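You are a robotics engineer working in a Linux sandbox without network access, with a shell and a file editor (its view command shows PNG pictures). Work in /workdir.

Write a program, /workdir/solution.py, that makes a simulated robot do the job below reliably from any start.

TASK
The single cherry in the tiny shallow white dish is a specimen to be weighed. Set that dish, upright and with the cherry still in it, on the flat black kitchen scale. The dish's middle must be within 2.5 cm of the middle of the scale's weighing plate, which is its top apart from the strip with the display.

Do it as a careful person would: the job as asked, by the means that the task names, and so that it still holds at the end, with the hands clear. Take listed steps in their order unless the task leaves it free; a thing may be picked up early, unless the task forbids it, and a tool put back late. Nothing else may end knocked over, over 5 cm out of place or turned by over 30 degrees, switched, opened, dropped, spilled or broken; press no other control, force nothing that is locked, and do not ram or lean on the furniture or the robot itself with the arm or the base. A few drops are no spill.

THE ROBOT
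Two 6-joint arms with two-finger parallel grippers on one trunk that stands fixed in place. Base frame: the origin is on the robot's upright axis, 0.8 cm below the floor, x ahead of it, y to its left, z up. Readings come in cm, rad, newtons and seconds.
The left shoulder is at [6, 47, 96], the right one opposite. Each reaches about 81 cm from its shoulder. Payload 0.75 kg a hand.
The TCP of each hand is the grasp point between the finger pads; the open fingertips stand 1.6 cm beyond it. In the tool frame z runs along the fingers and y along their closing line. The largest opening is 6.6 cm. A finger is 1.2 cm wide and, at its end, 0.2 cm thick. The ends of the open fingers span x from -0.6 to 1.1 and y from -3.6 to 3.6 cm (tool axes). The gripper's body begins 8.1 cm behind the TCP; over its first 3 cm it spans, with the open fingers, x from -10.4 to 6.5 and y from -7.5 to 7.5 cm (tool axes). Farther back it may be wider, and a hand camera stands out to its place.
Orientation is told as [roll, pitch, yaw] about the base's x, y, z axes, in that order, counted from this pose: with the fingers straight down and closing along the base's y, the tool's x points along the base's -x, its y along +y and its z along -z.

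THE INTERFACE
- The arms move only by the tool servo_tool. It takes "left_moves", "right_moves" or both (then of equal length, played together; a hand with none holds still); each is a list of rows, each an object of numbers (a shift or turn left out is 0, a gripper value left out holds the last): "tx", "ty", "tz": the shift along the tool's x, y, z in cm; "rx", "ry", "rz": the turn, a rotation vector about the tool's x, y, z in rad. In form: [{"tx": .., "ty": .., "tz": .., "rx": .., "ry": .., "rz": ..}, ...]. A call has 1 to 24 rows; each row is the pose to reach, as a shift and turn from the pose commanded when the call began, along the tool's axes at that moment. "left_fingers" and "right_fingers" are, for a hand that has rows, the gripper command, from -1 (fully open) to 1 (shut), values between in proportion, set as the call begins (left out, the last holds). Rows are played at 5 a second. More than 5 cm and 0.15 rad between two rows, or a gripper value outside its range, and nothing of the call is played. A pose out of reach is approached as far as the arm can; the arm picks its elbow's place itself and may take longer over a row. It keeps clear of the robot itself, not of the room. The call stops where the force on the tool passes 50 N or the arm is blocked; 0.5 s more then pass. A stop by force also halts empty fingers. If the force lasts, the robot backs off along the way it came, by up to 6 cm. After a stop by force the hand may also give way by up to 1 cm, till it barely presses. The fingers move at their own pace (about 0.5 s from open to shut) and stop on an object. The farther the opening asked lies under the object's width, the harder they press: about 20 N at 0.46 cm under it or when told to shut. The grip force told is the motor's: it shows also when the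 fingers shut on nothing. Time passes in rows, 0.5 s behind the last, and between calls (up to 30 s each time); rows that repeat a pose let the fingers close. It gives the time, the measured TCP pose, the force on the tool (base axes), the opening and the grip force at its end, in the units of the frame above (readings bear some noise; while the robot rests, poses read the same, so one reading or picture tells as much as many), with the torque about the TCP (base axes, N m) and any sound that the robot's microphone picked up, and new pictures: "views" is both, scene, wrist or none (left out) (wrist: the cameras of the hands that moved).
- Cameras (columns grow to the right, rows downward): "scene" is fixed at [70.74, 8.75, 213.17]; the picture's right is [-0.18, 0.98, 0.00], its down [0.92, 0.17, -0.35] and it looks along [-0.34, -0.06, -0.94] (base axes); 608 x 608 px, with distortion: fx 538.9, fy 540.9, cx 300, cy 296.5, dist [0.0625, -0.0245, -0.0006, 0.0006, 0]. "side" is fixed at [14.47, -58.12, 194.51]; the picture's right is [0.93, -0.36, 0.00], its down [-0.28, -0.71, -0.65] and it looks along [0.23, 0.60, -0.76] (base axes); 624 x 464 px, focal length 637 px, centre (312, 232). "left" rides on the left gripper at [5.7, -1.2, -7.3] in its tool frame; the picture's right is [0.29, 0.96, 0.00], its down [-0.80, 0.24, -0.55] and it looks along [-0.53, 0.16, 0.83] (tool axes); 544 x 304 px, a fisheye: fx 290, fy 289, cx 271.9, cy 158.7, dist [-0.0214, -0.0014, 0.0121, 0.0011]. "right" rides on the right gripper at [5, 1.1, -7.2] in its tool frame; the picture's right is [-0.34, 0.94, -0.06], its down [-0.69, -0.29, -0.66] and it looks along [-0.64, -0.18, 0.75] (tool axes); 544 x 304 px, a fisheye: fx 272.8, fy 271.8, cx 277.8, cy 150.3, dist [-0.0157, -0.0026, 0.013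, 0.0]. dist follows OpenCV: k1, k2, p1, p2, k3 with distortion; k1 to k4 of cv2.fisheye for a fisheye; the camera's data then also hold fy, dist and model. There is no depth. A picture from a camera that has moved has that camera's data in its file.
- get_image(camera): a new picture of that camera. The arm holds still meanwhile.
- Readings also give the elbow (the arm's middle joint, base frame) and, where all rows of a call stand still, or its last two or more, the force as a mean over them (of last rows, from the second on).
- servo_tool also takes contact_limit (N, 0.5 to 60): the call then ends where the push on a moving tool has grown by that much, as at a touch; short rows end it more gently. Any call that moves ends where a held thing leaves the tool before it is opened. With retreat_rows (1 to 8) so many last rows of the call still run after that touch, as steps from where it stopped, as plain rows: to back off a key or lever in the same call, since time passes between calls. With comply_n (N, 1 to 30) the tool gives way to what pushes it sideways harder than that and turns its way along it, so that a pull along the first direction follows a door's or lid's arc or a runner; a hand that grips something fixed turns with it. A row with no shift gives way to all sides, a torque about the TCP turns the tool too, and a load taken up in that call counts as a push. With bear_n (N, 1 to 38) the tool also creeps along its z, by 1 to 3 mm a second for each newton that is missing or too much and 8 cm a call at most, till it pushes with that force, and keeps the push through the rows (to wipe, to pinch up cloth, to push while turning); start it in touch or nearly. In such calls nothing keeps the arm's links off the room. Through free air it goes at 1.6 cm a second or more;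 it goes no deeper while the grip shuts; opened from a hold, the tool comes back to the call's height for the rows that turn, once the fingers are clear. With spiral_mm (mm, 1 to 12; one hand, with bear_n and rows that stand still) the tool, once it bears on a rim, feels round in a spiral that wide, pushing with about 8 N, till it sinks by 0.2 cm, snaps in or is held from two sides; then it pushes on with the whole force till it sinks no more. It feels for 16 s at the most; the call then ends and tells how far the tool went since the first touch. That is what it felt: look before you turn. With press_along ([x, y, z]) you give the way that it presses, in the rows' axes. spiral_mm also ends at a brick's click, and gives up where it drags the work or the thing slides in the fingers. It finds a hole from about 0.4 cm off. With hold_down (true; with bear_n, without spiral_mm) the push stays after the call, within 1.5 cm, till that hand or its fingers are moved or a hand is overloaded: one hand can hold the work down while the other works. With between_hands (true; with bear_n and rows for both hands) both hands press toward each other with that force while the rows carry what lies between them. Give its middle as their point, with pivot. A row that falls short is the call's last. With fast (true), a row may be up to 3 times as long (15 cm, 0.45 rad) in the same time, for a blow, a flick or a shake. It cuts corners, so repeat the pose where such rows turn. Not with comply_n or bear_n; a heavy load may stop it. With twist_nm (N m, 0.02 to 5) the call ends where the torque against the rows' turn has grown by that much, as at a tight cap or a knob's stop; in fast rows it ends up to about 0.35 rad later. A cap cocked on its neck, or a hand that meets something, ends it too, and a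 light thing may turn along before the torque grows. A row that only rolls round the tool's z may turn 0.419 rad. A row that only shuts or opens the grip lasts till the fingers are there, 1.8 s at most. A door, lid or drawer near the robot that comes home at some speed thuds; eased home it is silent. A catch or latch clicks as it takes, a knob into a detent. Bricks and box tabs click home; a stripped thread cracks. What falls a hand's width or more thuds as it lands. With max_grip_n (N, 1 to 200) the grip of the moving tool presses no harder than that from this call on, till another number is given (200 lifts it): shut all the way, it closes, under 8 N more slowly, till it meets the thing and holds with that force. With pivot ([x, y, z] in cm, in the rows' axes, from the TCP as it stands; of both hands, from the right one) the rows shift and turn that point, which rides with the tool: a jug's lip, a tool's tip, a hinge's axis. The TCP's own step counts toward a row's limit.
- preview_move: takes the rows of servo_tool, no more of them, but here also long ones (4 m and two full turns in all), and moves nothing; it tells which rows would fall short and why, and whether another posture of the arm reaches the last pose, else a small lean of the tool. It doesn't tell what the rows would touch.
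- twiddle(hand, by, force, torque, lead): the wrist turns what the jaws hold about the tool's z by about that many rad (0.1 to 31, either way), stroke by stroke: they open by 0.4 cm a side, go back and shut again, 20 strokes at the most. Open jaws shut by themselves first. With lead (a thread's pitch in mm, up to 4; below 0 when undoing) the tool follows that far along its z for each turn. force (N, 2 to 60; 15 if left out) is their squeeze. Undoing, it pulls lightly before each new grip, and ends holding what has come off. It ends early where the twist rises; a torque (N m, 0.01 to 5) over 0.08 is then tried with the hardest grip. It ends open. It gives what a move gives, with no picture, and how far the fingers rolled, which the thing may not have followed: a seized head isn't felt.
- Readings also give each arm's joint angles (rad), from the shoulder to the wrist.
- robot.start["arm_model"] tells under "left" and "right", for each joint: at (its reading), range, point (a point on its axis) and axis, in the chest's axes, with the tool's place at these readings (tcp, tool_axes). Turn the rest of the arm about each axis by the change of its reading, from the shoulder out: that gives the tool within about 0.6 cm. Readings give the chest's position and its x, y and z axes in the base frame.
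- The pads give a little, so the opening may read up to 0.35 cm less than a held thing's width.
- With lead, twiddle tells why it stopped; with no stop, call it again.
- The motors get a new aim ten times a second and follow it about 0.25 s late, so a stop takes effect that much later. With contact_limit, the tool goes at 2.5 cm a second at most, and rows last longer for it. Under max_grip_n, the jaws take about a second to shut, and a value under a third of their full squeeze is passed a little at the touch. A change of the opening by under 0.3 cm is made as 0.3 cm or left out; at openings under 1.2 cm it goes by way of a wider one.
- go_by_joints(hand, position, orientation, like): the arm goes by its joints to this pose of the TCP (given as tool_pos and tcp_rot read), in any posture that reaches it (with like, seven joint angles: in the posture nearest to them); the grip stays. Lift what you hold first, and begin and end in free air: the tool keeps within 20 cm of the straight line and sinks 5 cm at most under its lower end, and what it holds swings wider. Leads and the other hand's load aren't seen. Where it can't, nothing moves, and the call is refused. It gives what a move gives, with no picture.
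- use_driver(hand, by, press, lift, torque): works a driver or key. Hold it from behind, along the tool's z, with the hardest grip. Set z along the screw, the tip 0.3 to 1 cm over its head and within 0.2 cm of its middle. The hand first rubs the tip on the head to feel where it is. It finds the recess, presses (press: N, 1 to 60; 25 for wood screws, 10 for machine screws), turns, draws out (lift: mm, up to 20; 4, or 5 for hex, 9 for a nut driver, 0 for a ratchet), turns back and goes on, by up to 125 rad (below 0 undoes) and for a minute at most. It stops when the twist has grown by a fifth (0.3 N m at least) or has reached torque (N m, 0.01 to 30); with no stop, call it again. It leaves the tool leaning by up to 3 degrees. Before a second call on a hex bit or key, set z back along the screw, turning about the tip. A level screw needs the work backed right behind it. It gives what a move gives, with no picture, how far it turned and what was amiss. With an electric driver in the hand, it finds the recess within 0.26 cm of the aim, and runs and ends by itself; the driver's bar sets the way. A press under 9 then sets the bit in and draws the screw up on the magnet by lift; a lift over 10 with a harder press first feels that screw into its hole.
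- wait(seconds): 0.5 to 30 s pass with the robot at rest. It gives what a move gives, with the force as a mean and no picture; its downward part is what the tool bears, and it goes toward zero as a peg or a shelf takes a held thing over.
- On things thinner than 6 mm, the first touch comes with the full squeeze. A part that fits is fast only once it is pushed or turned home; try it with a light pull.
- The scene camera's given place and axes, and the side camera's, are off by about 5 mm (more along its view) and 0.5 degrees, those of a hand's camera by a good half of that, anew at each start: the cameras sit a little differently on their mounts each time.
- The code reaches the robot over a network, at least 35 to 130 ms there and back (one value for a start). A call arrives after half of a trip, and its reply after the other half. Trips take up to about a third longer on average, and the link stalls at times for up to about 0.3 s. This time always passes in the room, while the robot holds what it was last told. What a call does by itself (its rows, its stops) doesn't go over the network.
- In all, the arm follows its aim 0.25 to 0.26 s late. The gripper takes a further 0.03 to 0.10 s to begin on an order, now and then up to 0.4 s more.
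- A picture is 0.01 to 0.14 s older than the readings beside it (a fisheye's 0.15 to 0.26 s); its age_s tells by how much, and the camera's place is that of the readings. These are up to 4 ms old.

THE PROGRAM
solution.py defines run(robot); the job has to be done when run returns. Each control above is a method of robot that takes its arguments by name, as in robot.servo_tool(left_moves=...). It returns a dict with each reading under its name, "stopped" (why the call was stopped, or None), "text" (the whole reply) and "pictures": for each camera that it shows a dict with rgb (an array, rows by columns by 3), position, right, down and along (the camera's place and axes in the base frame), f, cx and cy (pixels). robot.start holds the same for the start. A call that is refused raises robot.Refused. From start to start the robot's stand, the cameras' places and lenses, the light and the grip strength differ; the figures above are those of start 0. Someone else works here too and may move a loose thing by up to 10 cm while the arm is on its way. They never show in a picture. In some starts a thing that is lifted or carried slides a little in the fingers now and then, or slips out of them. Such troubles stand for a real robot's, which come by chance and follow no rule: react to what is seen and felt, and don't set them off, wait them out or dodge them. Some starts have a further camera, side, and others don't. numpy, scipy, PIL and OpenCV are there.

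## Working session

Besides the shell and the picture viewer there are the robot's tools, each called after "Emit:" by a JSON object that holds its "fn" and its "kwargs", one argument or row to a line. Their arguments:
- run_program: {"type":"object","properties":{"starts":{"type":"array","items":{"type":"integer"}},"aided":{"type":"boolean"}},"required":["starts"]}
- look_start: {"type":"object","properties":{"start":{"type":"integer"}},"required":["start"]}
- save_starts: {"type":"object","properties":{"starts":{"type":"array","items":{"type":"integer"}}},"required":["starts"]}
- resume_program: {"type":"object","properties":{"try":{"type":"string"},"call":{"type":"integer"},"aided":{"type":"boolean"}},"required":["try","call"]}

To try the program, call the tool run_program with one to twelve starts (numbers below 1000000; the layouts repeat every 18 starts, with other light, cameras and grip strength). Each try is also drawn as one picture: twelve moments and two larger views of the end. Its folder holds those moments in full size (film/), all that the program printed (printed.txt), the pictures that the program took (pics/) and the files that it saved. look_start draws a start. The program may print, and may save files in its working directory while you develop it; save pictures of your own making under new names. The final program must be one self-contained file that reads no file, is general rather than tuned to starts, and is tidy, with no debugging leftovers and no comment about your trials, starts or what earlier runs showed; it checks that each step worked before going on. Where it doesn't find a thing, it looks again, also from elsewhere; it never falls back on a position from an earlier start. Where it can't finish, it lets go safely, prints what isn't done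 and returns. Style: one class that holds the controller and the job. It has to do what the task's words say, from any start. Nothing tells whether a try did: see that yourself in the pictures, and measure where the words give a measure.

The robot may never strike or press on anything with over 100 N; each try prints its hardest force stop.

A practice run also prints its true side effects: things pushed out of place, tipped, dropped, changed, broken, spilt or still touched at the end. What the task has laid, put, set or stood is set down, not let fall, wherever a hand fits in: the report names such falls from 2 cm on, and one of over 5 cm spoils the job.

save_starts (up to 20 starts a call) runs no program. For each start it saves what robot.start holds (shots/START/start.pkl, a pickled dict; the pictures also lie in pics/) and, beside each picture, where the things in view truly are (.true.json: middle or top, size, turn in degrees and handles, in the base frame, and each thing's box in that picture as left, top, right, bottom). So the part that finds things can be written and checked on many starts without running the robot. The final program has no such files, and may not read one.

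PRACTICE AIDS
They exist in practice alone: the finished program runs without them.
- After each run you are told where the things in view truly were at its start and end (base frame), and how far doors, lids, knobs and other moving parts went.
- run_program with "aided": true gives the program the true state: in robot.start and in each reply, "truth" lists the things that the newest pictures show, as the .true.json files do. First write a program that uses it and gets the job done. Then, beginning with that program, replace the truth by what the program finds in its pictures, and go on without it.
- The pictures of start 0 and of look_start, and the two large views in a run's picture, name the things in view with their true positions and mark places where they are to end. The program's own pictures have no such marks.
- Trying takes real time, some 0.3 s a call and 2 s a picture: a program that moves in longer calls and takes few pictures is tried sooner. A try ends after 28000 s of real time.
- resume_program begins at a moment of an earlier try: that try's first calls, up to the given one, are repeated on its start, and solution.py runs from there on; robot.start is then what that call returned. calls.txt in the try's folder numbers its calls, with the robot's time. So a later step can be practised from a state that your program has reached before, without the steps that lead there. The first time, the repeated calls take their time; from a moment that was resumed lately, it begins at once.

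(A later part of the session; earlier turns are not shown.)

View /workdir/pics/sheet.png

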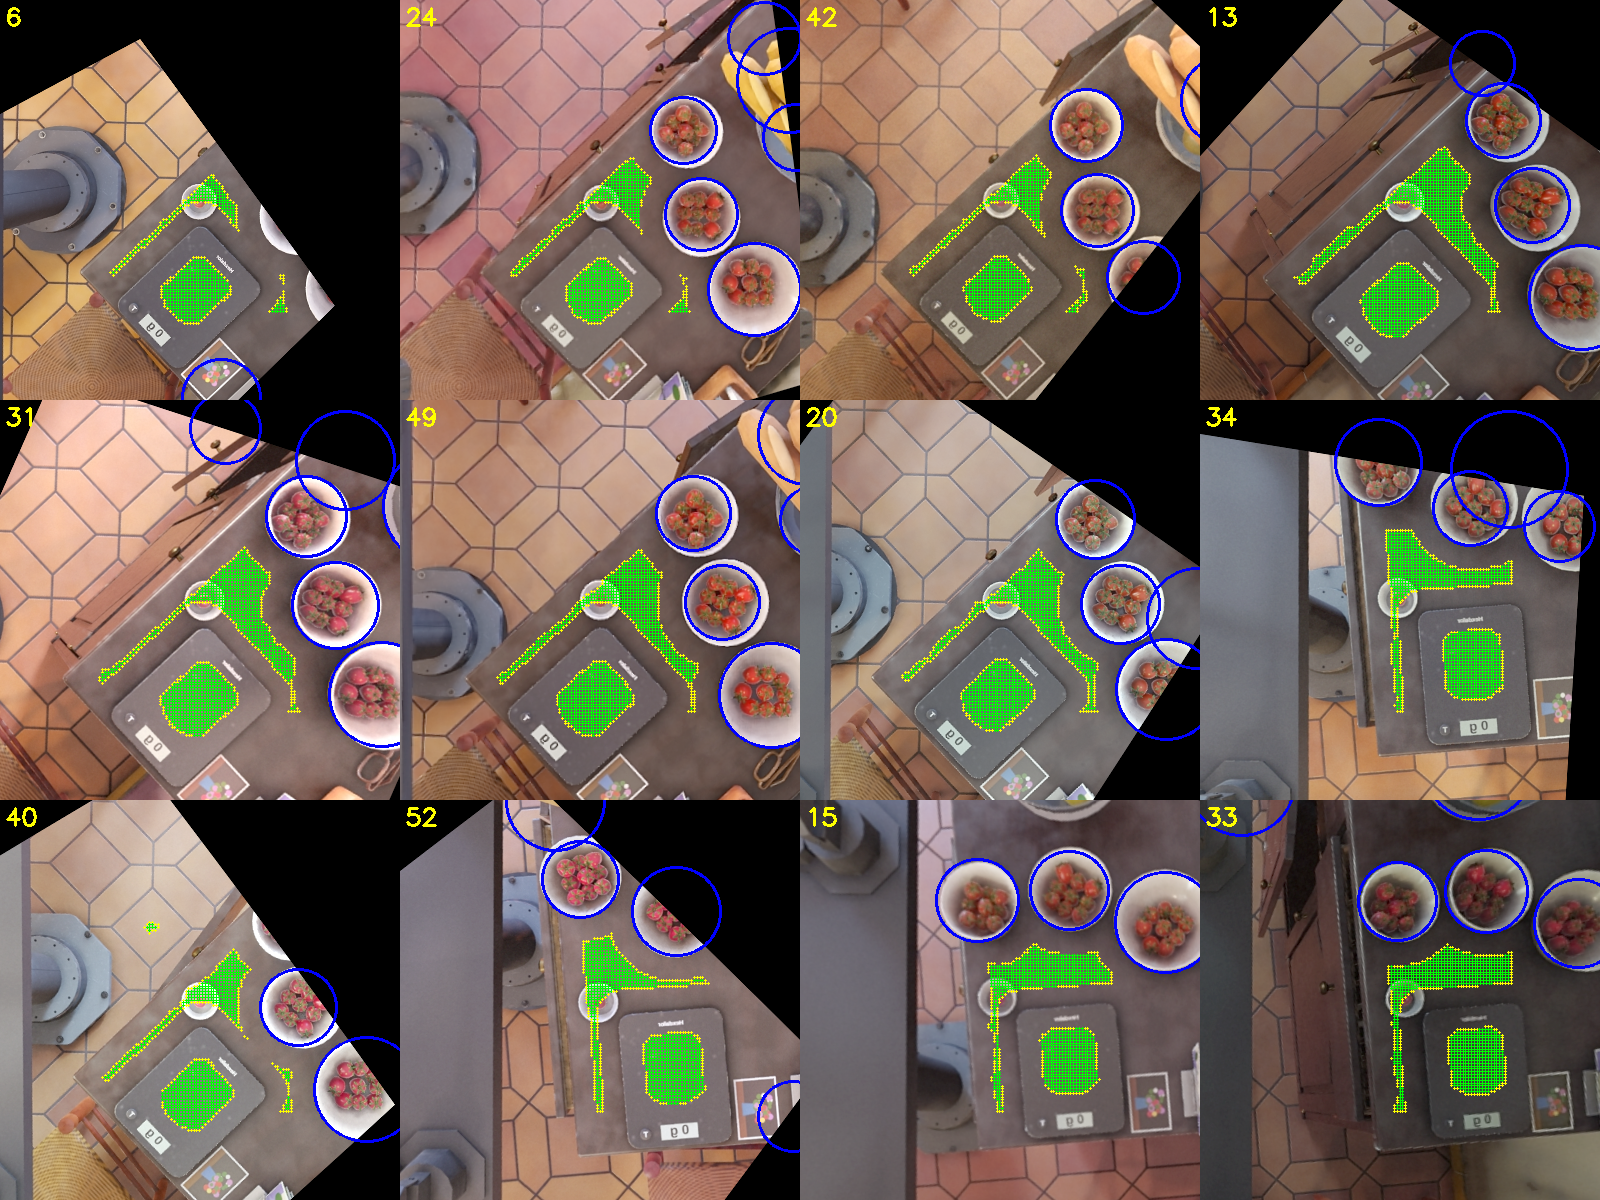

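```bash
cd /workdir && ls && cat part1.py
```

```text
cam.py
data.py
kin.py
ov.py
ov2.py
part1.py
pics
runs
sheet.py
shots
solution.py
start0
t1.py
t2.py
t3.py
vis.py
vis2.py
"""Set the tiny dish, with its cherry, on the middle of the kitchen scale's weighing plate.

The dish is wider than the jaws, so it is pinched by its wall. A fixed camera finds the things,
the hand's camera guides the fingers, and the fixed camera checks the result. Where no single arm
reaches both dish and plate, one arm first sets the dish down within reach of the other.
Lengths are in cm, angles in rad, places in the base frame.
"""
import itertools
from types import SimpleNamespace as Record

import cv2
import numpy as np
from scipy.optimize import least_squares, minimize
from scipy.spatial.transform import Rotation

AHEAD, LEFT, UP = np.eye(3)

# The arms. Joints: swing, shoulder, elbow, forearm roll, wrist pitch, wrist roll.
SHOULDERS = {"left": np.array([6.0, 47.0, 96.0]), "right": np.array([6.0, -47.0, 96.0])}
UPPER_ARM, FOREARM, HAND = 30.585, 30.0, 19.98
FINGERS_DOWN = np.diag([-1.0, 1.0, -1.0])
FINGERS_AHEAD = np.array([-UP, LEFT, AHEAD]).T
FOLDED = [-1.85, 1.33, 0.0, 1.87, 0.0]
LONGEST_STRETCH = 60.25
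FINGER_CORNER = np.array([0.6, 0.0, 1.6])
HAND_BALLS = np.array([[2, 7.2, -8.7, 0.9], [2, -7.2, -8.7, 0.9], [3.2, 3.5, -9, 0.9],
                       [3.2, -3.5, -9, 0.9], [1.5, 4, -6.5, 1.2], [1.5, -4, -6.5, 1.2],
                       [0.5, 1.9, -2, 0.7], [0.5, -1.9, -2, 0.7], [0, 0, -13, 3.5],
                       [0, 0, -19, 4]])
WIDE_OPEN, AJAR, SHUT = 6.6, 2.4, 0.0

# The dish, in rim radii.
DISH_HEIGHT, DISH_FOOT, DISH_DEPTH = 0.715, 0.795, 0.59
FLARE = np.arctan((1 - DISH_FOOT) / DISH_HEIGHT)

# Nominal measures, to be multiplied by the size that is seen. The scale's own frame has its
# origin in the middle of the weighing plate and the display towards -y.
DISH_RADIUS = 3.3
SCALE_THICKNESS = 1.85
SCALE_BODY = (0.0, -1.83, 8.75, 11.3)
SCALE_MARKS = [(0, -10.7, 3.1, 1.28, 1), (0, -10.7, 1.8, 0.8, -0.3), (0, 7.35, 2.15, 0.35, 0.8),
               (5.65, -10.65, 0.35, 0.4, 0.5)]
SCALE_PATCHES = [(0, -10.3, 7, 2.2), (0, 7, 4.5, 1.8)]
PLATE_HEIGHT = 104.3


# ---------------------------------------------------------------- geometry

def norm(v):
    return np.linalg.norm(v, axis=-1)


def unit(v):
    return v / np.maximum(norm(v), 1e-9)[..., None]


def turn(vectors):
    """Rotation matrices of rotation vectors."""
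    flat = Rotation.from_rotvec(np.reshape(vectors, (-1, 3))).as_matrix()
    return flat.reshape(np.shape(vectors) + (3,))


def about(axis, angles):
    return turn(np.multiply.outer(angles, axis))


def turn_vector(matrix):
    return Rotation.from_matrix(matrix).as_rotvec()


def lean_of(axis):
    """The rotation vector that tips the vertical onto this axis."""
    return unit(np.cross(UP, axis)) * np.arccos(np.clip(axis[2], -1, 1))


def heading(angles):
    return np.stack([np.cos(angles), np.sin(angles), 0 * angles], -1)


def bearing(v):
    return np.arctan2(v[..., 1], v[..., 0])


def circle(count):
    return heading(np.arange(count) * 2 * np.pi / count)


def steps(half, step):
    count = int(np.ceil(half / step - 1e-6))
    return np.arange(-count, count + 1) * step


def level_grid(centre, half_x, half_y, step):
    x, y = np.meshgrid(steps(half_x, step), steps(half_y, step))
    return np.stack([x, y, 0 * x], -1) + centre


def outside_box(points, x, y, half_x, half_y):
    """Signed level distance from a rectangle."""
    over = abs(points[..., :2] - [x, y]) - [half_x, half_y]
    return norm(np.maximum(over, 0)) + np.minimum(over.max(-1), 0)


def outside_scale(points, scale):
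    local = (points - scale.middle) @ about(UP, scale.yaw) / scale.size
    return outside_box(local, *SCALE_BODY) * scale.size


def tool_pose(hand, joints):
    upper = about(UP, joints[0]) @ about(LEFT, joints[1])
    fore = upper @ about(LEFT, joints[2])
    axes = fore @ Rotation.from_euler("XYX", joints[3:]).as_matrix() @ FINGERS_AHEAD
    wrist = SHOULDERS[hand] + UPPER_ARM * upper[:, 0] + FOREARM * fore[:, 0]
    return wrist + HAND * axes[:, 2], axes


def arm_joints(hand, place, axes):
    wrist = place - HAND * axes[:, 2] - SHOULDERS[hand]
    cosine = (wrist @ wrist - UPPER_ARM ** 2 - FOREARM ** 2) / (2 * UPPER_ARM * FOREARM)
    elbow = np.arccos(np.clip(cosine, -1, 0.997))
    shoulder = -np.arcsin(unit(wrist)[2]) - np.arctan2(FOREARM * np.sin(elbow),
                                                       UPPER_ARM + FOREARM * np.cos(elbow))
    fore = about(UP, bearing(wrist)) @ about(LEFT, shoulder + elbow)
    rest = Rotation.from_matrix(fore.T @ axes @ FINGERS_AHEAD.T).as_euler("XYX")
    return np.array([bearing(wrist), shoulder, elbow, *rest])


def wall_pinch(radius, side, lean):
    """A grip on the dish's left (1) or right (-1) wall, with the fingers leaning ahead along it.

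    Gives the tool's axes and its place from the middle of the rim.
    """
    tipped = about(AHEAD, -side * FLARE)
    axes = tipped @ about(LEFT, -lean) @ FINGERS_DOWN
    depth = DISH_DEPTH * radius - 0.35
    ahead = (depth * np.tan(lean + 0.2) - 1.2 * np.cos(lean)) / 2
    corner = side * (radius - 0.22) * LEFT - depth * tipped[:, 2] + ahead * AHEAD
    return Record(side=side, lean=lean, axes=axes, offset=corner - axes @ FINGER_CORNER)


# ---------------------------------------------------------------- pictures

def project(pic, points):
    local = (points - pic["position"]) @ np.array([pic["right"], pic["down"], pic["along"]]).T
    x, y, z = np.moveaxis(local, -1, 0)
    k = pic.get("dist")
    if pic.get("model") == "fisheye":
        r = np.hypot(x, y) + 1e-9
        angle = np.arctan2(r, z)
        gain = angle * np.polyval([*k[::-1], 1], angle * angle) / r
        x, y = x * gain, y * gain
    else:
        x, y = x / np.maximum(z, 1), y / np.maximum(z, 1)
        if k is not None:
            r2 = np.minimum(x * x + y * y, 1.5)
            gain = 1 + r2 * (k[0] + r2 * (k[1] + r2 * k[4]))
            x, y = (x * gain + 2 * k[2] * x * y + k[3] * (r2 + 2 * x * x),
                    y * gain + 2 * k[3] * x * y + k[2] * (r2 + 2 * y * y))
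    return np.stack([pic["cx"] + pic["f"] * x, pic["cy"] + pic.get("fy", pic["f"]) * y], -1)


def pixels_per_cm(pic, point):
    return pic["f"] / norm(point - pic["position"])


def at_height(pic, point, height):
    """Slides a point along its line of sight to a height; also tells how sizes grow by that."""
    eye = pic["position"]
    growth = (height - eye[2]) / (point[2] - eye[2])
    return eye + (point - eye) * growth, growth


def sample(image, pixels):
    """Values at (column, row) places, NaN outside the picture."""
    places = np.float32(pixels).reshape(-1, pixels.shape[-2], 2)
    values = cv2.remap(image, places, None, cv2.INTER_LINEAR, borderValue=(np.nan,) * 4)
    return values.reshape(pixels.shape[:-1] + image.shape[2:])


def log_colours(pic, blur):
    return np.log(cv2.GaussianBlur(np.float32(pic["rgb"]), (0, 0), blur) + 8)


def whiteness(pic, blur):
    return log_colours(pic, blur)[..., 1:].mean(2)


def redness(pic):
    colours = log_colours(pic, 0.8)
    return colours[..., 0] - colours[..., 1]


def peaks(score, grid, count, apart):
    """Indices of the highest scores that lie some way apart."""
    score = score.copy()
    for _ in range(count):
        index = np.unravel_index(score.argmax(), score.shape)
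        yield index
        score[norm(grid - grid[index]) < apart] = -np.inf


def scale_pattern(points, softness):
    return sum(mark[4] * np.clip(0.5 - outside_box(points, *mark[:4]) / softness, 0, 1)
               for mark in SCALE_MARKS)


def scale_matcher(pic, near):
    """Gives a function that tells how well a scale's display and logo match the picture."""
    white = whiteness(pic, 0.2 * pixels_per_cm(pic, near))
    patches = [level_grid([x, y, 0], *half, 0.2).reshape(-1, 3) for x, y, *half in SCALE_PATCHES]
    patterns = [scale_pattern(patch, 0.7) for patch in patches]

    def match(scale):
        fits = []
        for patch, pattern in zip(patches, patterns):
            points = scale.middle + scale.size * patch @ about(UP, scale.yaw).T
            seen = sample(white, project(pic, points))
            seen = np.nan_to_num(seen, nan=np.median(np.nan_to_num(seen)))
            fits.append(np.cov(seen, pattern)[0, 1] / (pattern.std() * (seen.std() + 0.005)))
        return np.array(fits)

    return match


def find_scale(pic, height):
    """Searches the level plane at this height for the scale's display and logo."""
    step, centre = 0.6, np.array([50.0, 0.0, height])
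    grid, window = level_grid(centre, 45, 105, step), level_grid(np.zeros(3), 15.6, 15.6, step)
    view = sample(whiteness(pic, 0.3 * pixels_per_cm(pic, centre)), project(pic, grid))
    ground = cv2.medianBlur(np.uint8(np.nan_to_num(view, nan=4.0) * 45), 15) / np.float32(45)
    view = np.clip(np.nan_to_num(view - ground), -0.3, 1.2)
    poses = list(itertools.product(np.radians(np.arange(0, 360, 4)), np.arange(0.78, 1.2, 0.08)))
    best, which = np.zeros(view.shape), np.zeros(view.shape, int)
    for number, (yaw, size) in enumerate(poses):
        local = window @ about(UP, yaw) / size
        top = np.float32(outside_box(local, *SCALE_BODY) < -0.7)
        pattern = np.float32(scale_pattern(local, 0.9)) * top
        energy = np.sqrt(abs(cv2.filter2D(view * view, -1, top)) + 0.002 * top.sum())
        score = 1.0
        for end in (local[..., 1] < 0, local[..., 1] > 0):
            kernel = (pattern - pattern[end].sum() / top[end].sum()) * top * end
            score *= np.maximum(cv2.filter2D(view, -1, kernel / np.linalg.norm(kernel)), 0) / energy
        which[score > best] = number
        best = np.maximum(best, score)

    match, found = scale_matcher(pic, centre), []
    for index in peaks(best, grid, 4, 3.0):
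        def varied(v, middle=grid[index], pose=poses[which[index]]):
            return Record(middle=middle + [v[0], v[1], 0], yaw=pose[0] + v[2] / 10,
                          size=pose[1] + v[3] / 10)

        options = dict(initial_simplex=0.5 * np.eye(5, 4), xatol=0.01, fatol=1e-4)
        found.append(varied(minimize(lambda v: -match(varied(v)).sum(), np.zeros(4),
                                     method="Nelder-Mead", options=options).x))
    scale = max(found, key=lambda s: match(s).sum())
    return scale if match(scale).sum() > 1.68 else None


def find_rings(pic, grid, radii, count):
    """White rings, best with something red inside, on a level grid: (score, middle, radius)."""
    step, pixels = grid[0, 1, 0] - grid[0, 0, 0], project(pic, grid)
    white, red = sample(whiteness(pic, 3 * step), pixels), sample(redness(pic), pixels)
    rows, columns = white.shape

    def around(view, radius):
        pad = int(radius / step) + 1
        wide = np.pad(view, pad, constant_values=np.nan)
        shifts = np.rint(pad + circle(12) * radius / step).astype(int)
        return np.array([wide[j:j + rows, i:i + columns] for i, j, _ in shifts])

    best, size = np.zeros(white.shape), np.full(white.shape, radii[0])
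    for radius in radii:
        ground = np.fmin(around(white, 1.2 * radius), around(white, 1.65 * radius) + 0.15)
        contrast = np.nan_to_num(np.sort(around(white, 0.87 * radius) - ground, 0)[:5].mean(0))
        k = max(int(0.4 * radius / step), 1)
        fruit = cv2.dilate(cv2.blur(np.nan_to_num(red), (k, k)), np.ones((2 * k - 1, 2 * k - 1)))
        fruit -= np.nan_to_num(around(red, 0.87 * radius)).mean(0)
        score = np.minimum(contrast, 0.8 + 0.2 * contrast) * (0.5 + np.clip(fruit, 0, 0.5))
        size[score > best] = radius
        best = np.maximum(best, score)
    return [(best[i], grid[i], size[i]) for i in peaks(best, grid, count, 1.6 * radii[0])]


def dish_edges(pic, dish):
    """The dish's visible edges: points in rim radii from its middle, pixels, outward normals."""
    frame = turn(lean_of(dish.axis))
    eye = (pic["position"] - dish.rim) @ frame / dish.radius
    rim = circle(48)
    foot, along = DISH_FOOT * rim - DISH_HEIGHT * UP, np.cross(UP, rim)
    grazing = (1 + np.tan(FLARE) * eye[2]) / max(norm(eye[:2]), 1e-6)
    near = rim @ heading(bearing(eye)) > grazing
    shown = np.where(near, dish.radius * pixels_per_cm(pic, dish.rim) > 30, eye[2] > 0)
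    points, tangents = [rim[shown], foot[near]], [along[shown], along[near]]
    if abs(grazing) < 0.8:
        for way in (-1, 1):
            top = heading(bearing(eye) + way * np.arccos(grazing))
            rise = (1 - DISH_FOOT) * top + DISH_HEIGHT * UP
            points.append(top - np.linspace(0.15, 0.85, 5)[:, None] * rise)
            tangents.append(np.tile(way * rise, (5, 1)))
    points, tangents = np.vstack(points) @ frame.T, np.vstack(tangents) @ frame.T
    pixels = project(pic, dish.rim + dish.radius * points)
    run = unit(project(pic, dish.rim + dish.radius * (points + 0.01 * tangents)) - pixels)
    return points, pixels, run[:, ::-1] * [-1, 1]


def edge_support(slope, normals):
    """From 0 to 1: how well brightness slopes speak for edges that are darker on the outside."""
    size = norm(slope) + 1e-9
    facing = np.nan_to_num(-(slope * normals).sum(-1) / size)
    return np.nan_to_num(size / (size + 0.02)) * facing ** 6 * np.where(facing > 0, 1, 0.5)


def snap_dish(pic, grey, dish, shift, tilt):
    """Draws a dish whose outline is nearly right, once shifted in the picture, onto the edges."""
    axis = dish.axis
    for span in (5, 3, 2):
        points, pixels, normals = dish_edges(pic, dish)
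        offsets = steps(min(span, 0.2 * dish.radius * pixels_per_cm(pic, dish.rim)), 0.2)
        across = normals[:, None]
        lines = (pixels + shift)[:, None] + offsets[:, None] * across
        drop = np.nan_to_num(sample(grey, lines - across) - sample(grey, lines + across))
        drop = np.maximum(drop, -0.4 * drop) * np.exp(-0.3 * (offsets / span) ** 2)
        edges = lines[np.arange(len(lines)), drop.argmax(1)]
        weights = np.nan_to_num(np.clip(8 * drop.max(1) / sample(grey, edges), 0, 1))

        def misfit(v):
            tipped = turn(v[3:])
            outline = project(pic, dish.rim + v[:3] + dish.radius * points @ tipped.T)
            return np.r_[weights * ((outline - edges) * normals).sum(1), 0.01 * v[:3],
                         0.3 * (tipped @ dish.axis - axis) / (tilt + 1e-3), 100 * v[3:] @ axis]

        v = least_squares(misfit, np.zeros(6), loss="soft_l1", f_scale=0.3, x_scale="jac",
                          max_nfev=12).x
        dish = Record(rim=dish.rim + v[:3], axis=turn(v[3:]) @ dish.axis, radius=dish.radius)
        shift = 0
    return dish


def fit_dish(pic, guess, spread, depth, tilt):
    """Finds the dish's outline near a guess; its quality tells how much of the outline is seen.

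    The search goes so far across the view (spread), along it (depth) and from the axis (tilt).
    """
    white = whiteness(pic, 0.8)
    slope = np.stack(np.gradient(white)[::-1], -1)
    sight, zoom = guess.rim - pic["position"], pixels_per_cm(pic, guess.rim)
    reach = int(spread * zoom) + 1
    slack = np.clip(0.08 * guess.radius * zoom, 1, 3)
    pad, block = 2 * reach + 1, np.ones((2 * int(slack) + 1,) * 2)
    maps = [np.pad(cv2.blur(cv2.dilate(np.float32(edge_support(slope, n[:2])), block), (3, 3)), pad)
            for n in circle(16)]

    step = 1.7 * slack / (guess.radius * zoom)
    tilts, trials = steps(max(tilt - step / 2, 0), step), []
    for farther, *tip in itertools.product(steps(depth / norm(sight), step), tilts, tilts):
        dish = Record(rim=pic["position"] + sight * np.exp(farther), radius=guess.radius,
                      axis=turn([*tip, 0]) @ guess.axis)
        _, pixels, normals = dish_edges(pic, dish)
        corners = np.clip(np.rint(pixels) + pad - reach, 0, np.add(white.shape[::-1], pad))
        sectors = np.rint(bearing(normals) * 8 / np.pi).astype(int) % 16
        votes = sum(maps[k][j:j + pad, i:i + pad] for k, (i, j) in zip(sectors, np.int32(corners)))
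        _, most, _, where = cv2.minMaxLoc(votes)
        trials.append((most / len(pixels), dish, np.subtract(where, reach)))

    fits = []
    for _, dish, shift in sorted(trials, key=lambda trial: -trial[0])[:6]:
        dish = snap_dish(pic, np.exp(white), dish, shift, tilt)
        _, pixels, normals = dish_edges(pic, dish)
        dish.quality = edge_support(sample(slope, pixels), normals).mean()
        if abs(norm(dish.rim - pic["position"]) - norm(sight)) > 1.5 * depth:
            dish.quality = 0.0
        fits.append(dish)
    return max(fits, key=lambda fit: fit.quality)


def find_cherry(pic, dish):
    """The cherry's level offset from the dish's middle, or None if it is not seen in it."""
    red, middle = redness(pic), dish.rim - 0.2 * dish.radius * dish.axis
    spots = level_grid(np.zeros(3), 0.8, 0.8, 0.05).reshape(-1, 3)
    spots = dish.radius * spots[norm(spots) < 0.8]
    china = np.nan_to_num(sample(red, project(pic, dish.rim + 0.93 * dish.radius * circle(24))))
    excess = np.nan_to_num(sample(red, project(pic, middle + spots))) - np.median(china)
    fruit = excess > max(0.3, 0.5 * np.percentile(excess, 97))
    return spots[fruit].mean(0) if 0.05 < fruit.mean() < 0.55 else None


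def find_dish(pic, scale):
    """Looks for the dish on the scale and on the table round it."""
    radius = DISH_RADIUS * scale.size
    on_plate = scale.middle[2] + DISH_HEIGHT * radius
    on_table = on_plate - SCALE_THICKNESS * scale.size
    grid = level_grid([*scale.middle[:2], on_table], 45, 45, 0.3)
    found = []
    for _, rim, seen in find_rings(pic, grid, radius * np.array([0.92, 1, 1.08]), 4):
        dish = fit_dish(pic, Record(rim=rim, axis=UP, radius=seen), 0.8, 10, 0)
        raised = outside_scale(at_height(pic, dish.rim, on_plate)[0], scale) < 0
        dish.rim, growth = at_height(pic, dish.rim, on_plate if raised else on_table)
        dish.radius *= growth
        dish.cherry = find_cherry(pic, dish)
        if dish.quality > 0.65 and abs(dish.radius / radius - 1) < 0.15:
            found.append(dish)
    return max(found, key=lambda d: d.quality + (d.cherry is not None), default=None)


def find_bowls(pic, scale):
    """The bowls that the hand has to keep off: middle of the rim and radius of each."""
    grid = level_grid(scale.middle + 4.5 * scale.size * UP, 50, 50, 0.6)
    rings = find_rings(pic, grid, scale.size * np.arange(5.5, 10.5, 0.5), 6)
    return [(rim, radius) for score, rim, radius in rings
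            if score > 0.5 and outside_scale(rim, scale) > radius / 2]


def free_spots(pic, dish, scale):
    """Places near the dish where it can stand, on bare table or plate, and the room to spare."""
    step, table = 0.25, scale.middle[2] - SCALE_THICKNESS * scale.size
    grid = level_grid([*dish.rim[:2], table], 24, 24, step)
    colours = sample(log_colours(pic, 0.15 * pixels_per_cm(pic, dish.rim)), project(pic, grid))
    from_scale = outside_scale(grid, scale)
    from_dish = np.minimum(norm(grid - at_height(pic, dish.rim, table)[0]),
                           norm((grid - dish.rim)[..., :2])) - dish.radius
    ring = (from_dish > 0.8) & (from_dish < 3) & (from_scale > 1)
    change = colours - np.nanmedian(colours[ring if ring.any() else from_scale > 1], 0)
    shade = change.mean(-1)
    bare = ((abs(shade) < 0.6) & (norm(change - shade[..., None]) < 0.15)
            & (np.hypot(*np.gradient(shade, step)) < 0.3))
    bare = (bare | (from_dish < 0.9) | (from_scale < 1.5)) & (from_scale > 0)
    bare = np.pad(cv2.medianBlur(np.uint8(bare), 3)[1:-1, 1:-1], 1)
    room = np.maximum(cv2.distanceTransform(bare, cv2.DIST_L2, 5) * step,
                      np.minimum(-from_scale, 10.5 * scale.size - norm(grid - scale.middle)))
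    grid[from_scale < 0, 2] = scale.middle[2]
    grid, spare = grid[::2, ::2], room[::2, ::2] - dish.radius
    return grid[spare > 0.4], spare[spare > 0.4]
```

```bash
cd /workdir && cat solution.py && cat data.py t2.py t3.py sheet.py && ls runs runs/*
```

```text
import numpy as np
from scipy.spatial.transform import Rotation as Rot
DOWN=np.diag([-1.,1,-1]); UP=np.array([0,0,1.])
SH={'left':np.array([6,47,96.]),'right':np.array([6,-47,96.])}
L1,L2,L3=30.585,30.0,19.98
def rz(a): return Rot.from_rotvec([0,0,a]).as_matrix()
def ry(a): return Rot.from_rotvec([0,a,0]).as_matrix()
TOOL=np.array([[0,0,1.],[0,1,0],[-1,0,0]])
def fk(h,q):
    A=rz(q[0])@ry(q[1]); B=A@ry(q[2]); R=B@Rot.from_euler('XYX',q[3:]).as_matrix()@TOOL
    return SH[h]+L1*A[:,0]+L2*B[:,0]+L3*R[:,2],R
def ik(h,p,R):
    w=p-L3*R[:,2]-SH[h]; d=np.linalg.norm(w)
    e=np.arccos(np.clip((d*d-L1*L1-L2*L2)/(2*L1*L2),-1,1))
    q0=np.arctan2(w[1],w[0]); q1=-np.arcsin(w[2]/d)-np.arctan2(L2*np.sin(e),L1+L2*np.cos(e))
    return np.r_[q0,q1,e,Rot.from_matrix((rz(q0)@ry(q1+e)).T@R@TOOL.T).as_euler('XYX')]
def pose(r,h): return np.array(r[h+'_tool_pos']), Rot.from_euler('xyz',r[h+'_tcp_rot']).as_matrix()@DOWN
import pickle
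def run(robot):
    np.set_printoptions(precision=1,suppress=True,linewidth=200)
    h='left'; now=robot.start; cp,cR=pose(now,h); log=[]
    qc=ik(h,cp,cR); qm=qc.copy()
    def go(q,n,hold=1):
        nonlocal cp,cR,qc,qm
        rows=[]
        for i in range(1,n+1+hold):
            p,R=fk(h,qc+(q-qc)*min(i,n)/n)
            rows.append(dict(zip(('tx','ty','tz','rx','ry','rz'),map(float,np.r_[cR.T@(p-cp),Rot.from_matrix(cR.T@R).as_rotvec()]))))
        now=robot.servo_tool(left_moves=rows); cp,cR=p,R
        m=ik(h,*pose(now,h))
        print(now['clock'],'dc',(q-qc)*1e3,'dm',(m-qm)*1e3,'off',(q-m)*1e3,(pose(now,h)[0]-cp),now[h+'_force'],now['stopped'])
        qc,qm=q,m; log.append((q,m,now))
    R=rz(-.6)@ry(-.7)@DOWN; p=SH[h]+rz(-.6)[:,0]*62+UP*18
    go(ik(h,cp+UP*4,cR),3)
    go(ik(h,p,R),16); go(qc,1); go(qc,1)
    for dz in (-2,-4,-3.5,-3,-2.5,-2,-1.5,-1,0,1,1,0.5,0,-.5,-1,-1.5,-2,-3,-3): go(ik(h,p+UP*dz,R),2)
    for s in (1,1,1,1,1,-1,-1,-1,-1,-1): go(qc+s*np.array([.01,0,0,.01,.01,.01]),1)
    pickle.dump(log,open('log.pkl','wb'))
import pickle,json,glob,os,numpy as np
def starts(): return sorted(int(x) for x in os.listdir('/workdir/shots'))
def load(s):
    d=pickle.load(open(f'/workdir/shots/{s}/start.pkl','rb'))
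    th={}
    for f in glob.glob(f'/workdir/shots/{s}/pics/*.true.json'):
        for t in json.load(open(f))['things']:
            th[t['name']]=t
    return d,th
from data import *; from part1 import *; import time,sys
from multiprocessing import Pool
np.set_printoptions(precision=2,suppress=True,linewidth=200)
def one(s):
    cv2.setNumThreads(1)
    d,th=load(s); D=th['salt dish']; P=th['kitchen scale pan']; line=f'{s}'
    for cam in('scene','side'):
        pic=d['pictures'][cam]; t=time.time()
        sc=find_scale(pic,PLATE_HEIGHT); t1=time.time()-t
        if sc is None: line+=' | no scale'; continue
        e=pic['position'][2]; a=sc.size/(e-PLATE_HEIGHT)*PLATE_HEIGHT; z=a*e/(1+a)
        sc.middle,g=at_height(pic,sc.middle,P['top'][2]); sc.size*=g
        rim=np.r_[D['centre'][:2],D['foot_top_z'][1]]
        di=find_dish(pic,sc); b=find_bowls(pic,sc)
        line+=f' | dz{z-P["top"][2]:.1f} e{norm(sc.middle-P["top"]):.1f} b{len(b)}'
        line+=' no dish' if di is None else f' q{di.quality:.2f} rel{norm(di.rim-rim-sc.middle+P["top"]):.1f} r{di.radius/sc.size:.2f} c{-1 if di.cherry is None else norm(di.cherry):.1f}'
    return line+(f' t{t1:.1f} {time.time()-t:.1f}' if s<2 else '')
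if __name__=='__main__':
    for l in Pool(2).imap(one,[int(a) for a in sys.argv[1:]] or starts()): print(l)
from data import *; from part1 import *; import time,sys
from PIL import Image
from multiprocessing import Pool
def one(s):
    cv2.setNumThreads(1)
    d,th=load(s); P=th['kitchen scale pan']; pic=d['pictures']['scene']
    sc=find_scale(pic,PLATE_HEIGHT); sc.middle,g=at_height(pic,sc.middle,P['top'][2]); sc.size*=g
    di=find_dish(pic,sc); b=find_bowls(pic,sc); sp,spare=free_spots(pic,di,sc)
    c=np.r_[di.rim[:2],sc.middle[2]-1.9]; G=level_grid(c,36,36,.18)
    im=cv2.remap(pic['rgb'],np.float32(project(pic,G)),None,1); im=np.uint8(255*(im/255)**.7)
    f=lambda p: tuple(np.int32((at_height(pic,p,c[2])[0][:2]-G[0,0,:2])/.18))
    for p,x in zip(sp,spare): cv2.circle(im,f(p),1,(0,255,0) if x>.8 else (255,255,0),-1)
    for p,r in b: cv2.circle(im,f(p),int(r/.18),(0,0,255),2)
    cv2.putText(im,str(s),(5,25),0,.8,(255,255,0),2)
    return im[:400,:400]
if __name__=='__main__':
    ims=Pool(2).map(one,[6,24,42,13,31,49,20,34,40,52,15,33])
    Image.fromarray(np.vstack([np.hstack(ims[i:i+4]) for i in range(0,len(ims),4)])).save('pics/sheet.png')
import pickle,sys,cv2,numpy as np
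from PIL import Image
log=pickle.load(open(sys.argv[1]+'/log.pkl','rb')); tags=sys.argv[2].split(',')
ims=[]
for t,r in log:
    if t in tags:
        for k,p in r['pictures'].items():
            if k in('left','right'):
                im=p['rgb'].copy(); cv2.putText(im,t,(5,20),0,.6,(255,255,0),2); ims.append(im)
ims+=[ims[0]*0]*(-len(ims)%3)
Image.fromarray(np.vstack([np.hstack(ims[i:i+3]) for i in range(0,len(ims),3)])).save('pics/sheet.png')
runs:
004_start0
004_start2
005_start43
005_start7

runs/004_start0:
calls.txt
film
film.png
log.pkl
pics
printed.txt
solution.py

runs/004_start2:
calls.txt
film
film.png
log.pkl
pics
printed.txt
solution.py

runs/005_start43:
calls.txt
film
film.png
log.pkl
pics
printed.txt
solution.py

runs/005_start7:
calls.txt
film
film.png
log.pkl
pics
printed.txt
solution.py
```

```bash
cd /workdir && cat runs/004_start2/solution.py && cat runs/004_start2/printed.txt | cut -c1-250 | head -60; cat runs/004_start2/calls.txt | cut -c1-200 | head -40
```

```text
import numpy as np, pickle
from scipy.spatial.transform import Rotation as Rot
R0=np.diag([-1.,1,-1]); UP=np.array([0,0,1.])
def unit(v): return v/np.linalg.norm(v)
def rz(a): return Rot.from_rotvec([0,0,a]).as_matrix()
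class J:
    def __init__(s,robot):
        s.r=robot; s.now=robot.start; s.log=[('start',robot.start)]
    def pose(s,h):
        return np.array(s.now[h+'_tool_pos']), Rot.from_euler('xyz',s.now[h+'_tcp_rot']).as_matrix()@R0
    def truth(s,n):
        for t in s.now.get('truth',[]) if isinstance(s.now.get('truth',[]),list) else s.now['truth']['things']:
            if t['name']==n: return t
    def move(s,h,p,R,tag,opening=None,step=4.,views='none',**kw):
        p0,Ra=s.pose(h); rv=Rot.from_matrix(Ra.T@R).as_rotvec(); d=Ra.T@(p-p0)
        n=int(max(np.linalg.norm(d)/step,np.linalg.norm(rv)/0.13))+1
        rows=[dict(zip(('tx','ty','tz','rx','ry','rz'),map(float,np.r_[d,rv]*min(i,n)/n))) for i in range(1,min(n+3,25))]
        a={h+'_moves':rows,'views':views,**kw}
        if opening is not None: a[h+'_fingers']=1-2*opening/6.6
        s.now=s.r.servo_tool(**a); s.log.append((tag,s.now))
        p1,R1=s.pose(h); D=s.truth('salt dish')
        print(tag,'t',s.now['clock'],'pos',p1,'err',(p1-p).round(2),np.degrees(Rot.from_matrix(R1@R.T).as_rotvec()).round(1),'F',s.now[h+'_force'],'open',s.now[h+'_opening'],s.now[h+'_grasp_force'],s.now['stopped'],D and (D['centre'],D['tilt']))
    def run(s):
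        print(type(s.now['truth']))
        D=s.truth('salt dish'); P=np.array(s.truth('kitchen scale pan')['top']); c=np.array(D['centre']); c[2]=D['foot_top_z'][0]
        sh={'left':np.array([6,47,96.]),'right':np.array([6,-47,96.])}
        h=min(sh,key=lambda k:max(np.linalg.norm(c-sh[k]),np.linalg.norm(P-sh[k]))); S=sh[h]
        az=lambda p: np.arctan2(p[1]-S[1],p[0]-S[0])
        th=np.radians(45); fl=np.radians(15); side=-1 if h=='left' else 1
        d=np.array([np.sin(th),0,-np.cos(th)]); eu=-np.tan(fl)/np.tan(th); u=np.array([eu,side*np.sqrt(1-eu*eu),0]); n=np.cos(fl)*u-np.sin(fl)*UP
        y=n*side; Rl=np.c_[np.cross(y,d),y,d]; r=np.mean(D['size'][:2])/2; H=D['size'][2]
        off=u*(r-0.15-0.8*np.tan(fl))+UP*(H-0.8)-d*0.9
        R=rz(az(c))@Rl; g=c+rz(az(c))@off
        p,Ra=s.pose(h); e=rz(az(p))[:,0]
        s.move(h,p-4*e+4*UP,Ra,'up',views='wrist')
        p,Ra=s.pose(h)
        for o in (4,2.4,0): s.move(h,p,Ra,'open%s'%o,opening=o,views='wrist')
        print(s.now['text'])
        q=S+rz(az(c))[:,0]*30; q[2]=c[2]+15
        s.move(h,q,rz(az(c))@R0,'swing',opening=6.6)
        s.move(h,g-R[:,2]*10+6*UP,R,'look1',views='both')
        s.move(h,g-R[:,2]*3+4*UP,R,'look2',views='wrist')
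        s.move(h,g-R[:,2]*1+2.5*UP,R,'look3',views='wrist')
        s.move(h,g-R[:,2]*1+2.5*UP,R,'look4',opening=2.4,views='wrist')
        s.move(h,g,R,'down',step=1,views='wrist')
        s.move(h,g,R,'down2',step=1,views='both')
        s.move(h,*s.pose(h),'shut',opening=0,views='both')
        g,R=s.pose(h)
        s.move(h,g+3.5*UP-2*rz(az(c))[:,0],R,'lift',step=1,views='both')
        T=rz(az(P)-az(c)); g2=P+T@(g-c); R2=T@R
        s.move(h,g2+1.6*UP,R2,'carry',step=1.5,views='both')
        for z in (1.0,0.6,0.2,-0.2): s.move(h,g2+z*UP,R2,'lower%s'%z,step=1,views='wrist')
        s.move(h,*s.pose(h),'open',opening=2,views='wrist')
        s.move(h,g2-R2[:,2]*3+4*UP,R2,'away',step=1,views='both')
        s.move(h,g2-R2[:,2]*15+4*UP,R2,'away2',views='both')
def run(robot):
    j=J(robot)
    try: j.run()
    finally: pickle.dump(j.log,open('log.pkl','wb'))
<class 'list'>
up t 1.4 pos [ 26.33  46.97 119.22] err [ 0.35 -0.05 -0.53] [0.  1.3 0. ] F [1.8, -0.1, -9.2] open 6.59 0.0 None ([53.3, 2.5, 103.5], 0)
open4 t 2.8 pos [ 26.34  47.03 119.25] err [0.01 0.06 0.03] [-0.1  0.   0.1] F [0.6, -2.1, -7.8] open 4.0 0.0 None ([53.3, 2.5, 103.5], 0)
open2.4 t 3.9 pos [ 26.28  46.99 119.3 ] err [-0.05  0.02  0.08] [ 0.1 -0.2 -0.1] F [4.8, 2.2, -0.2] open 2.4 0.0 None ([53.3, 2.5, 103.5], 0)
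open0 t 5.1 pos [ 26.29  46.95 119.33] err [-0.04 -0.02  0.11] [-0.1 -0.3 -0.1] F [-0.1, -0.9, -6.7] open 0.0 21.8 None ([53.3, 2.5, 103.5], 0)
clock: 5.1
left_tool_pos: [26.29, 46.95, 119.33]
left_tcp_rot: [-0.004, 0.026, -0.004]
left_force: [-0.1, -0.9, -6.7]
left_mean force: [0.96, -1.35, -4.94]
left_wrist_torque: [0.11, -0.08, 0.06]
left_opening: 0.0
left_grasp_force: 21.8
left_joint angles: [0.0, -0.396, 0.0, 1.506, 0.003, 2.058, -0.003]
left_elbow: [-0.1, 46.99, 126.0]
right_tool_pos: [30.0, -47.03, 115.72]
right_tcp_rot: [-0.002, 0.009, 0.0]
right_force: [-0.6, 1.3, 0.0]
right_mean force: [-0.45, 1.06, -1.33]
right_wrist_torque: [-0.03, -0.36, -0.01]
right_opening: 6.59
right_grasp_force: 0.0
right_joint angles: [0.0, -0.337, 0.0, 1.588, -0.002, 1.901, -0.002]
right_elbow: [1.69, -47.01, 126.3]
left joints allow a turn about the tool's z of: [2.967, -2.967]
chest position: [0.0, -0.0, 96.01]
chest axes: [[1.0, 0.0, 0.0], [0.0, 1.0, 0.0], [0.0, 0.0, 1.0]]
swing t 7.3 pos [ 27.42  26.49 117.43] err [-0.43  0.05  0.13] [ 0.6 -0.8  0.6] F [-8.3, 9.0, -13.7] open 6.58 0.0 None ([53.3, 2.5, 103.5], 0)
look1 t 9.7 pos [ 45.07   6.09 117.51] err [-0.15 -0.2  -0.1 ] [ 0.1 -0.  -0.3] F [-10.4, 9.9, -6.6] open 6.58 0.1 None ([53.3, 2.5, 103.5], 0)
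look2 t 11.3 pos [ 48.85   2.88 110.91] err [ 0.03 -0.01  0.25] [-0.  -0.1 -0.4] F [-5.9, 4.6, 1.0] open 6.58 0.0 None ([53.3, 2.5, 103.5], 0)
look3 t 12.5 pos [ 49.93   1.78 108.06] err [ 0.08 -0.15  0.32] [-0.  -0.1 -0.1] F [2.5, -3.2, 8.6] open 6.58 0.0 None ([53.3, 2.5, 103.5], 0)
look4 t 13.7 pos [ 50.01   1.87 107.32] err [ 0.16 -0.06 -0.42] [ 0.3 -0.1  0.3] F [5.8, -5.9, 8.1] open 2.37 0.0 None ([53.3, 2.5, 103.5], 0)
down t 15.2 pos [ 50.34   1.44 105.06] err [-0.03 -0.    0.52] [-0.4 -0.1  0.1] F [2.9, -2.9, 7.4] open 2.37 0.0 None ([53.3, 2.5, 103.5], 0)
down2 t 16.4 pos [ 50.38   1.4  104.6 ] err [ 0.01 -0.04  0.06] [-0.2  0.1  0.1] F [0.6, -0.9, 3.3] open 2.37 0.0 None ([53.3, 2.5, 103.5], 0)
shut t 17.8 pos [ 50.47   1.34 104.53] err [ 0.09 -0.06 -0.07] [-0.2 -0.5 -0.1] F [-2.5, 2.3, 2.7] open 0.37 27.8 None ([53.3, 2.4, 103.7], 4)
lift t 19.8 pos [ 49.4    2.56 105.28] err [ 0.39 -0.15 -2.75] [2.1 2.  0.2] F [18.7, -18.1, 2.8] open 0.37 28.0 None ([52.2, 3.6, 104.3], 3)
carry t 23.0 pos [ 50.25  17.56 108.3 ] err [-0.04  0.01  0.37] [-0.7  0.3 -0.5] F [17.2, -11.4, 3.4] open 0.37 28.0 None ([52.8, 19.3, 107.4], 3)
lower1.0 t 24.2 pos [ 50.32  17.8  107.56] err [0.03 0.25 0.23] [-0.2 -0.3  0.2] F [14.6, -9.0, 4.7] open 0.37 27.6 None ([52.8, 19.6, 106.7], 4)
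lower0.6 t 25.4 pos [ 50.23  17.58 107.47] err [-0.06  0.03  0.54] [-0.4 -0.5  0.3] F [10.7, -5.6, 6.0] open 0.37 27.9 None ([52.7, 19.4, 106.5], 4)
lower0.2 t 26.6 pos [ 50.17  17.58 107.19] err [-0.12  0.03  0.66] [-0.2 -0.5 -0. ] F [5.5, -4.6, 5.5] open 0.37 28.2 None ([52.7, 19.4, 106.3], 4)
lower-0.2 t 27.9 pos [ 50.1   17.43 106.62] err [-0.19 -0.12  0.49] [-0.5 -0.4 -0.4] F [-0.1, -1.5, 6.4] open 0.37 28.1 None ([52.6, 19.2, 105.7], 4)
open t 29.3 pos [ 50.08  17.46 106.53] err [-0.02  0.03 -0.09] [ 0.   0.  -0.1] F [2.0, -4.0, 6.6] open 1.97 0.0 None ([52.7, 19.3, 105.3], 0)
away t 31.7 pos [ 48.8   18.65 110.16] err [ 0.35  0.01 -2.27] [1.4 1.9 0.4] F [2.1, -1.1, -7.4] open 1.97 0.1 None ([52.7, 19.3, 105.3], 0)
away2 t 33.5 pos [ 40.9   23.22 121.14] err [-0.18  0.23  0.3 ] [-0.2 -0.1 -0. ] F [1.7, -0.5, -9.5] open 1.97 0.2 None ([52.7, 19.3, 105.3], 0)
1 1.4 s servo_tool
2 2.8 s servo_tool
3 3.9 s servo_tool
4 5.1 s servo_tool
5 7.3 s servo_tool
6 9.7 s servo_tool
7 11.3 s servo_tool
8 12.5 s servo_tool
9 13.7 s servo_tool
10 15.2 s servo_tool
11 16.4 s servo_tool
12 17.8 s servo_tool
13 19.8 s servo_tool
14 23.0 s servo_tool
15 24.2 s servo_tool
16 25.4 s servo_tool
17 26.6 s servo_tool
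18 27.9 s servo_tool
19 29.3 s servo_tool
20 31.7 s servo_tool
21 33.5 s servo_tool
```

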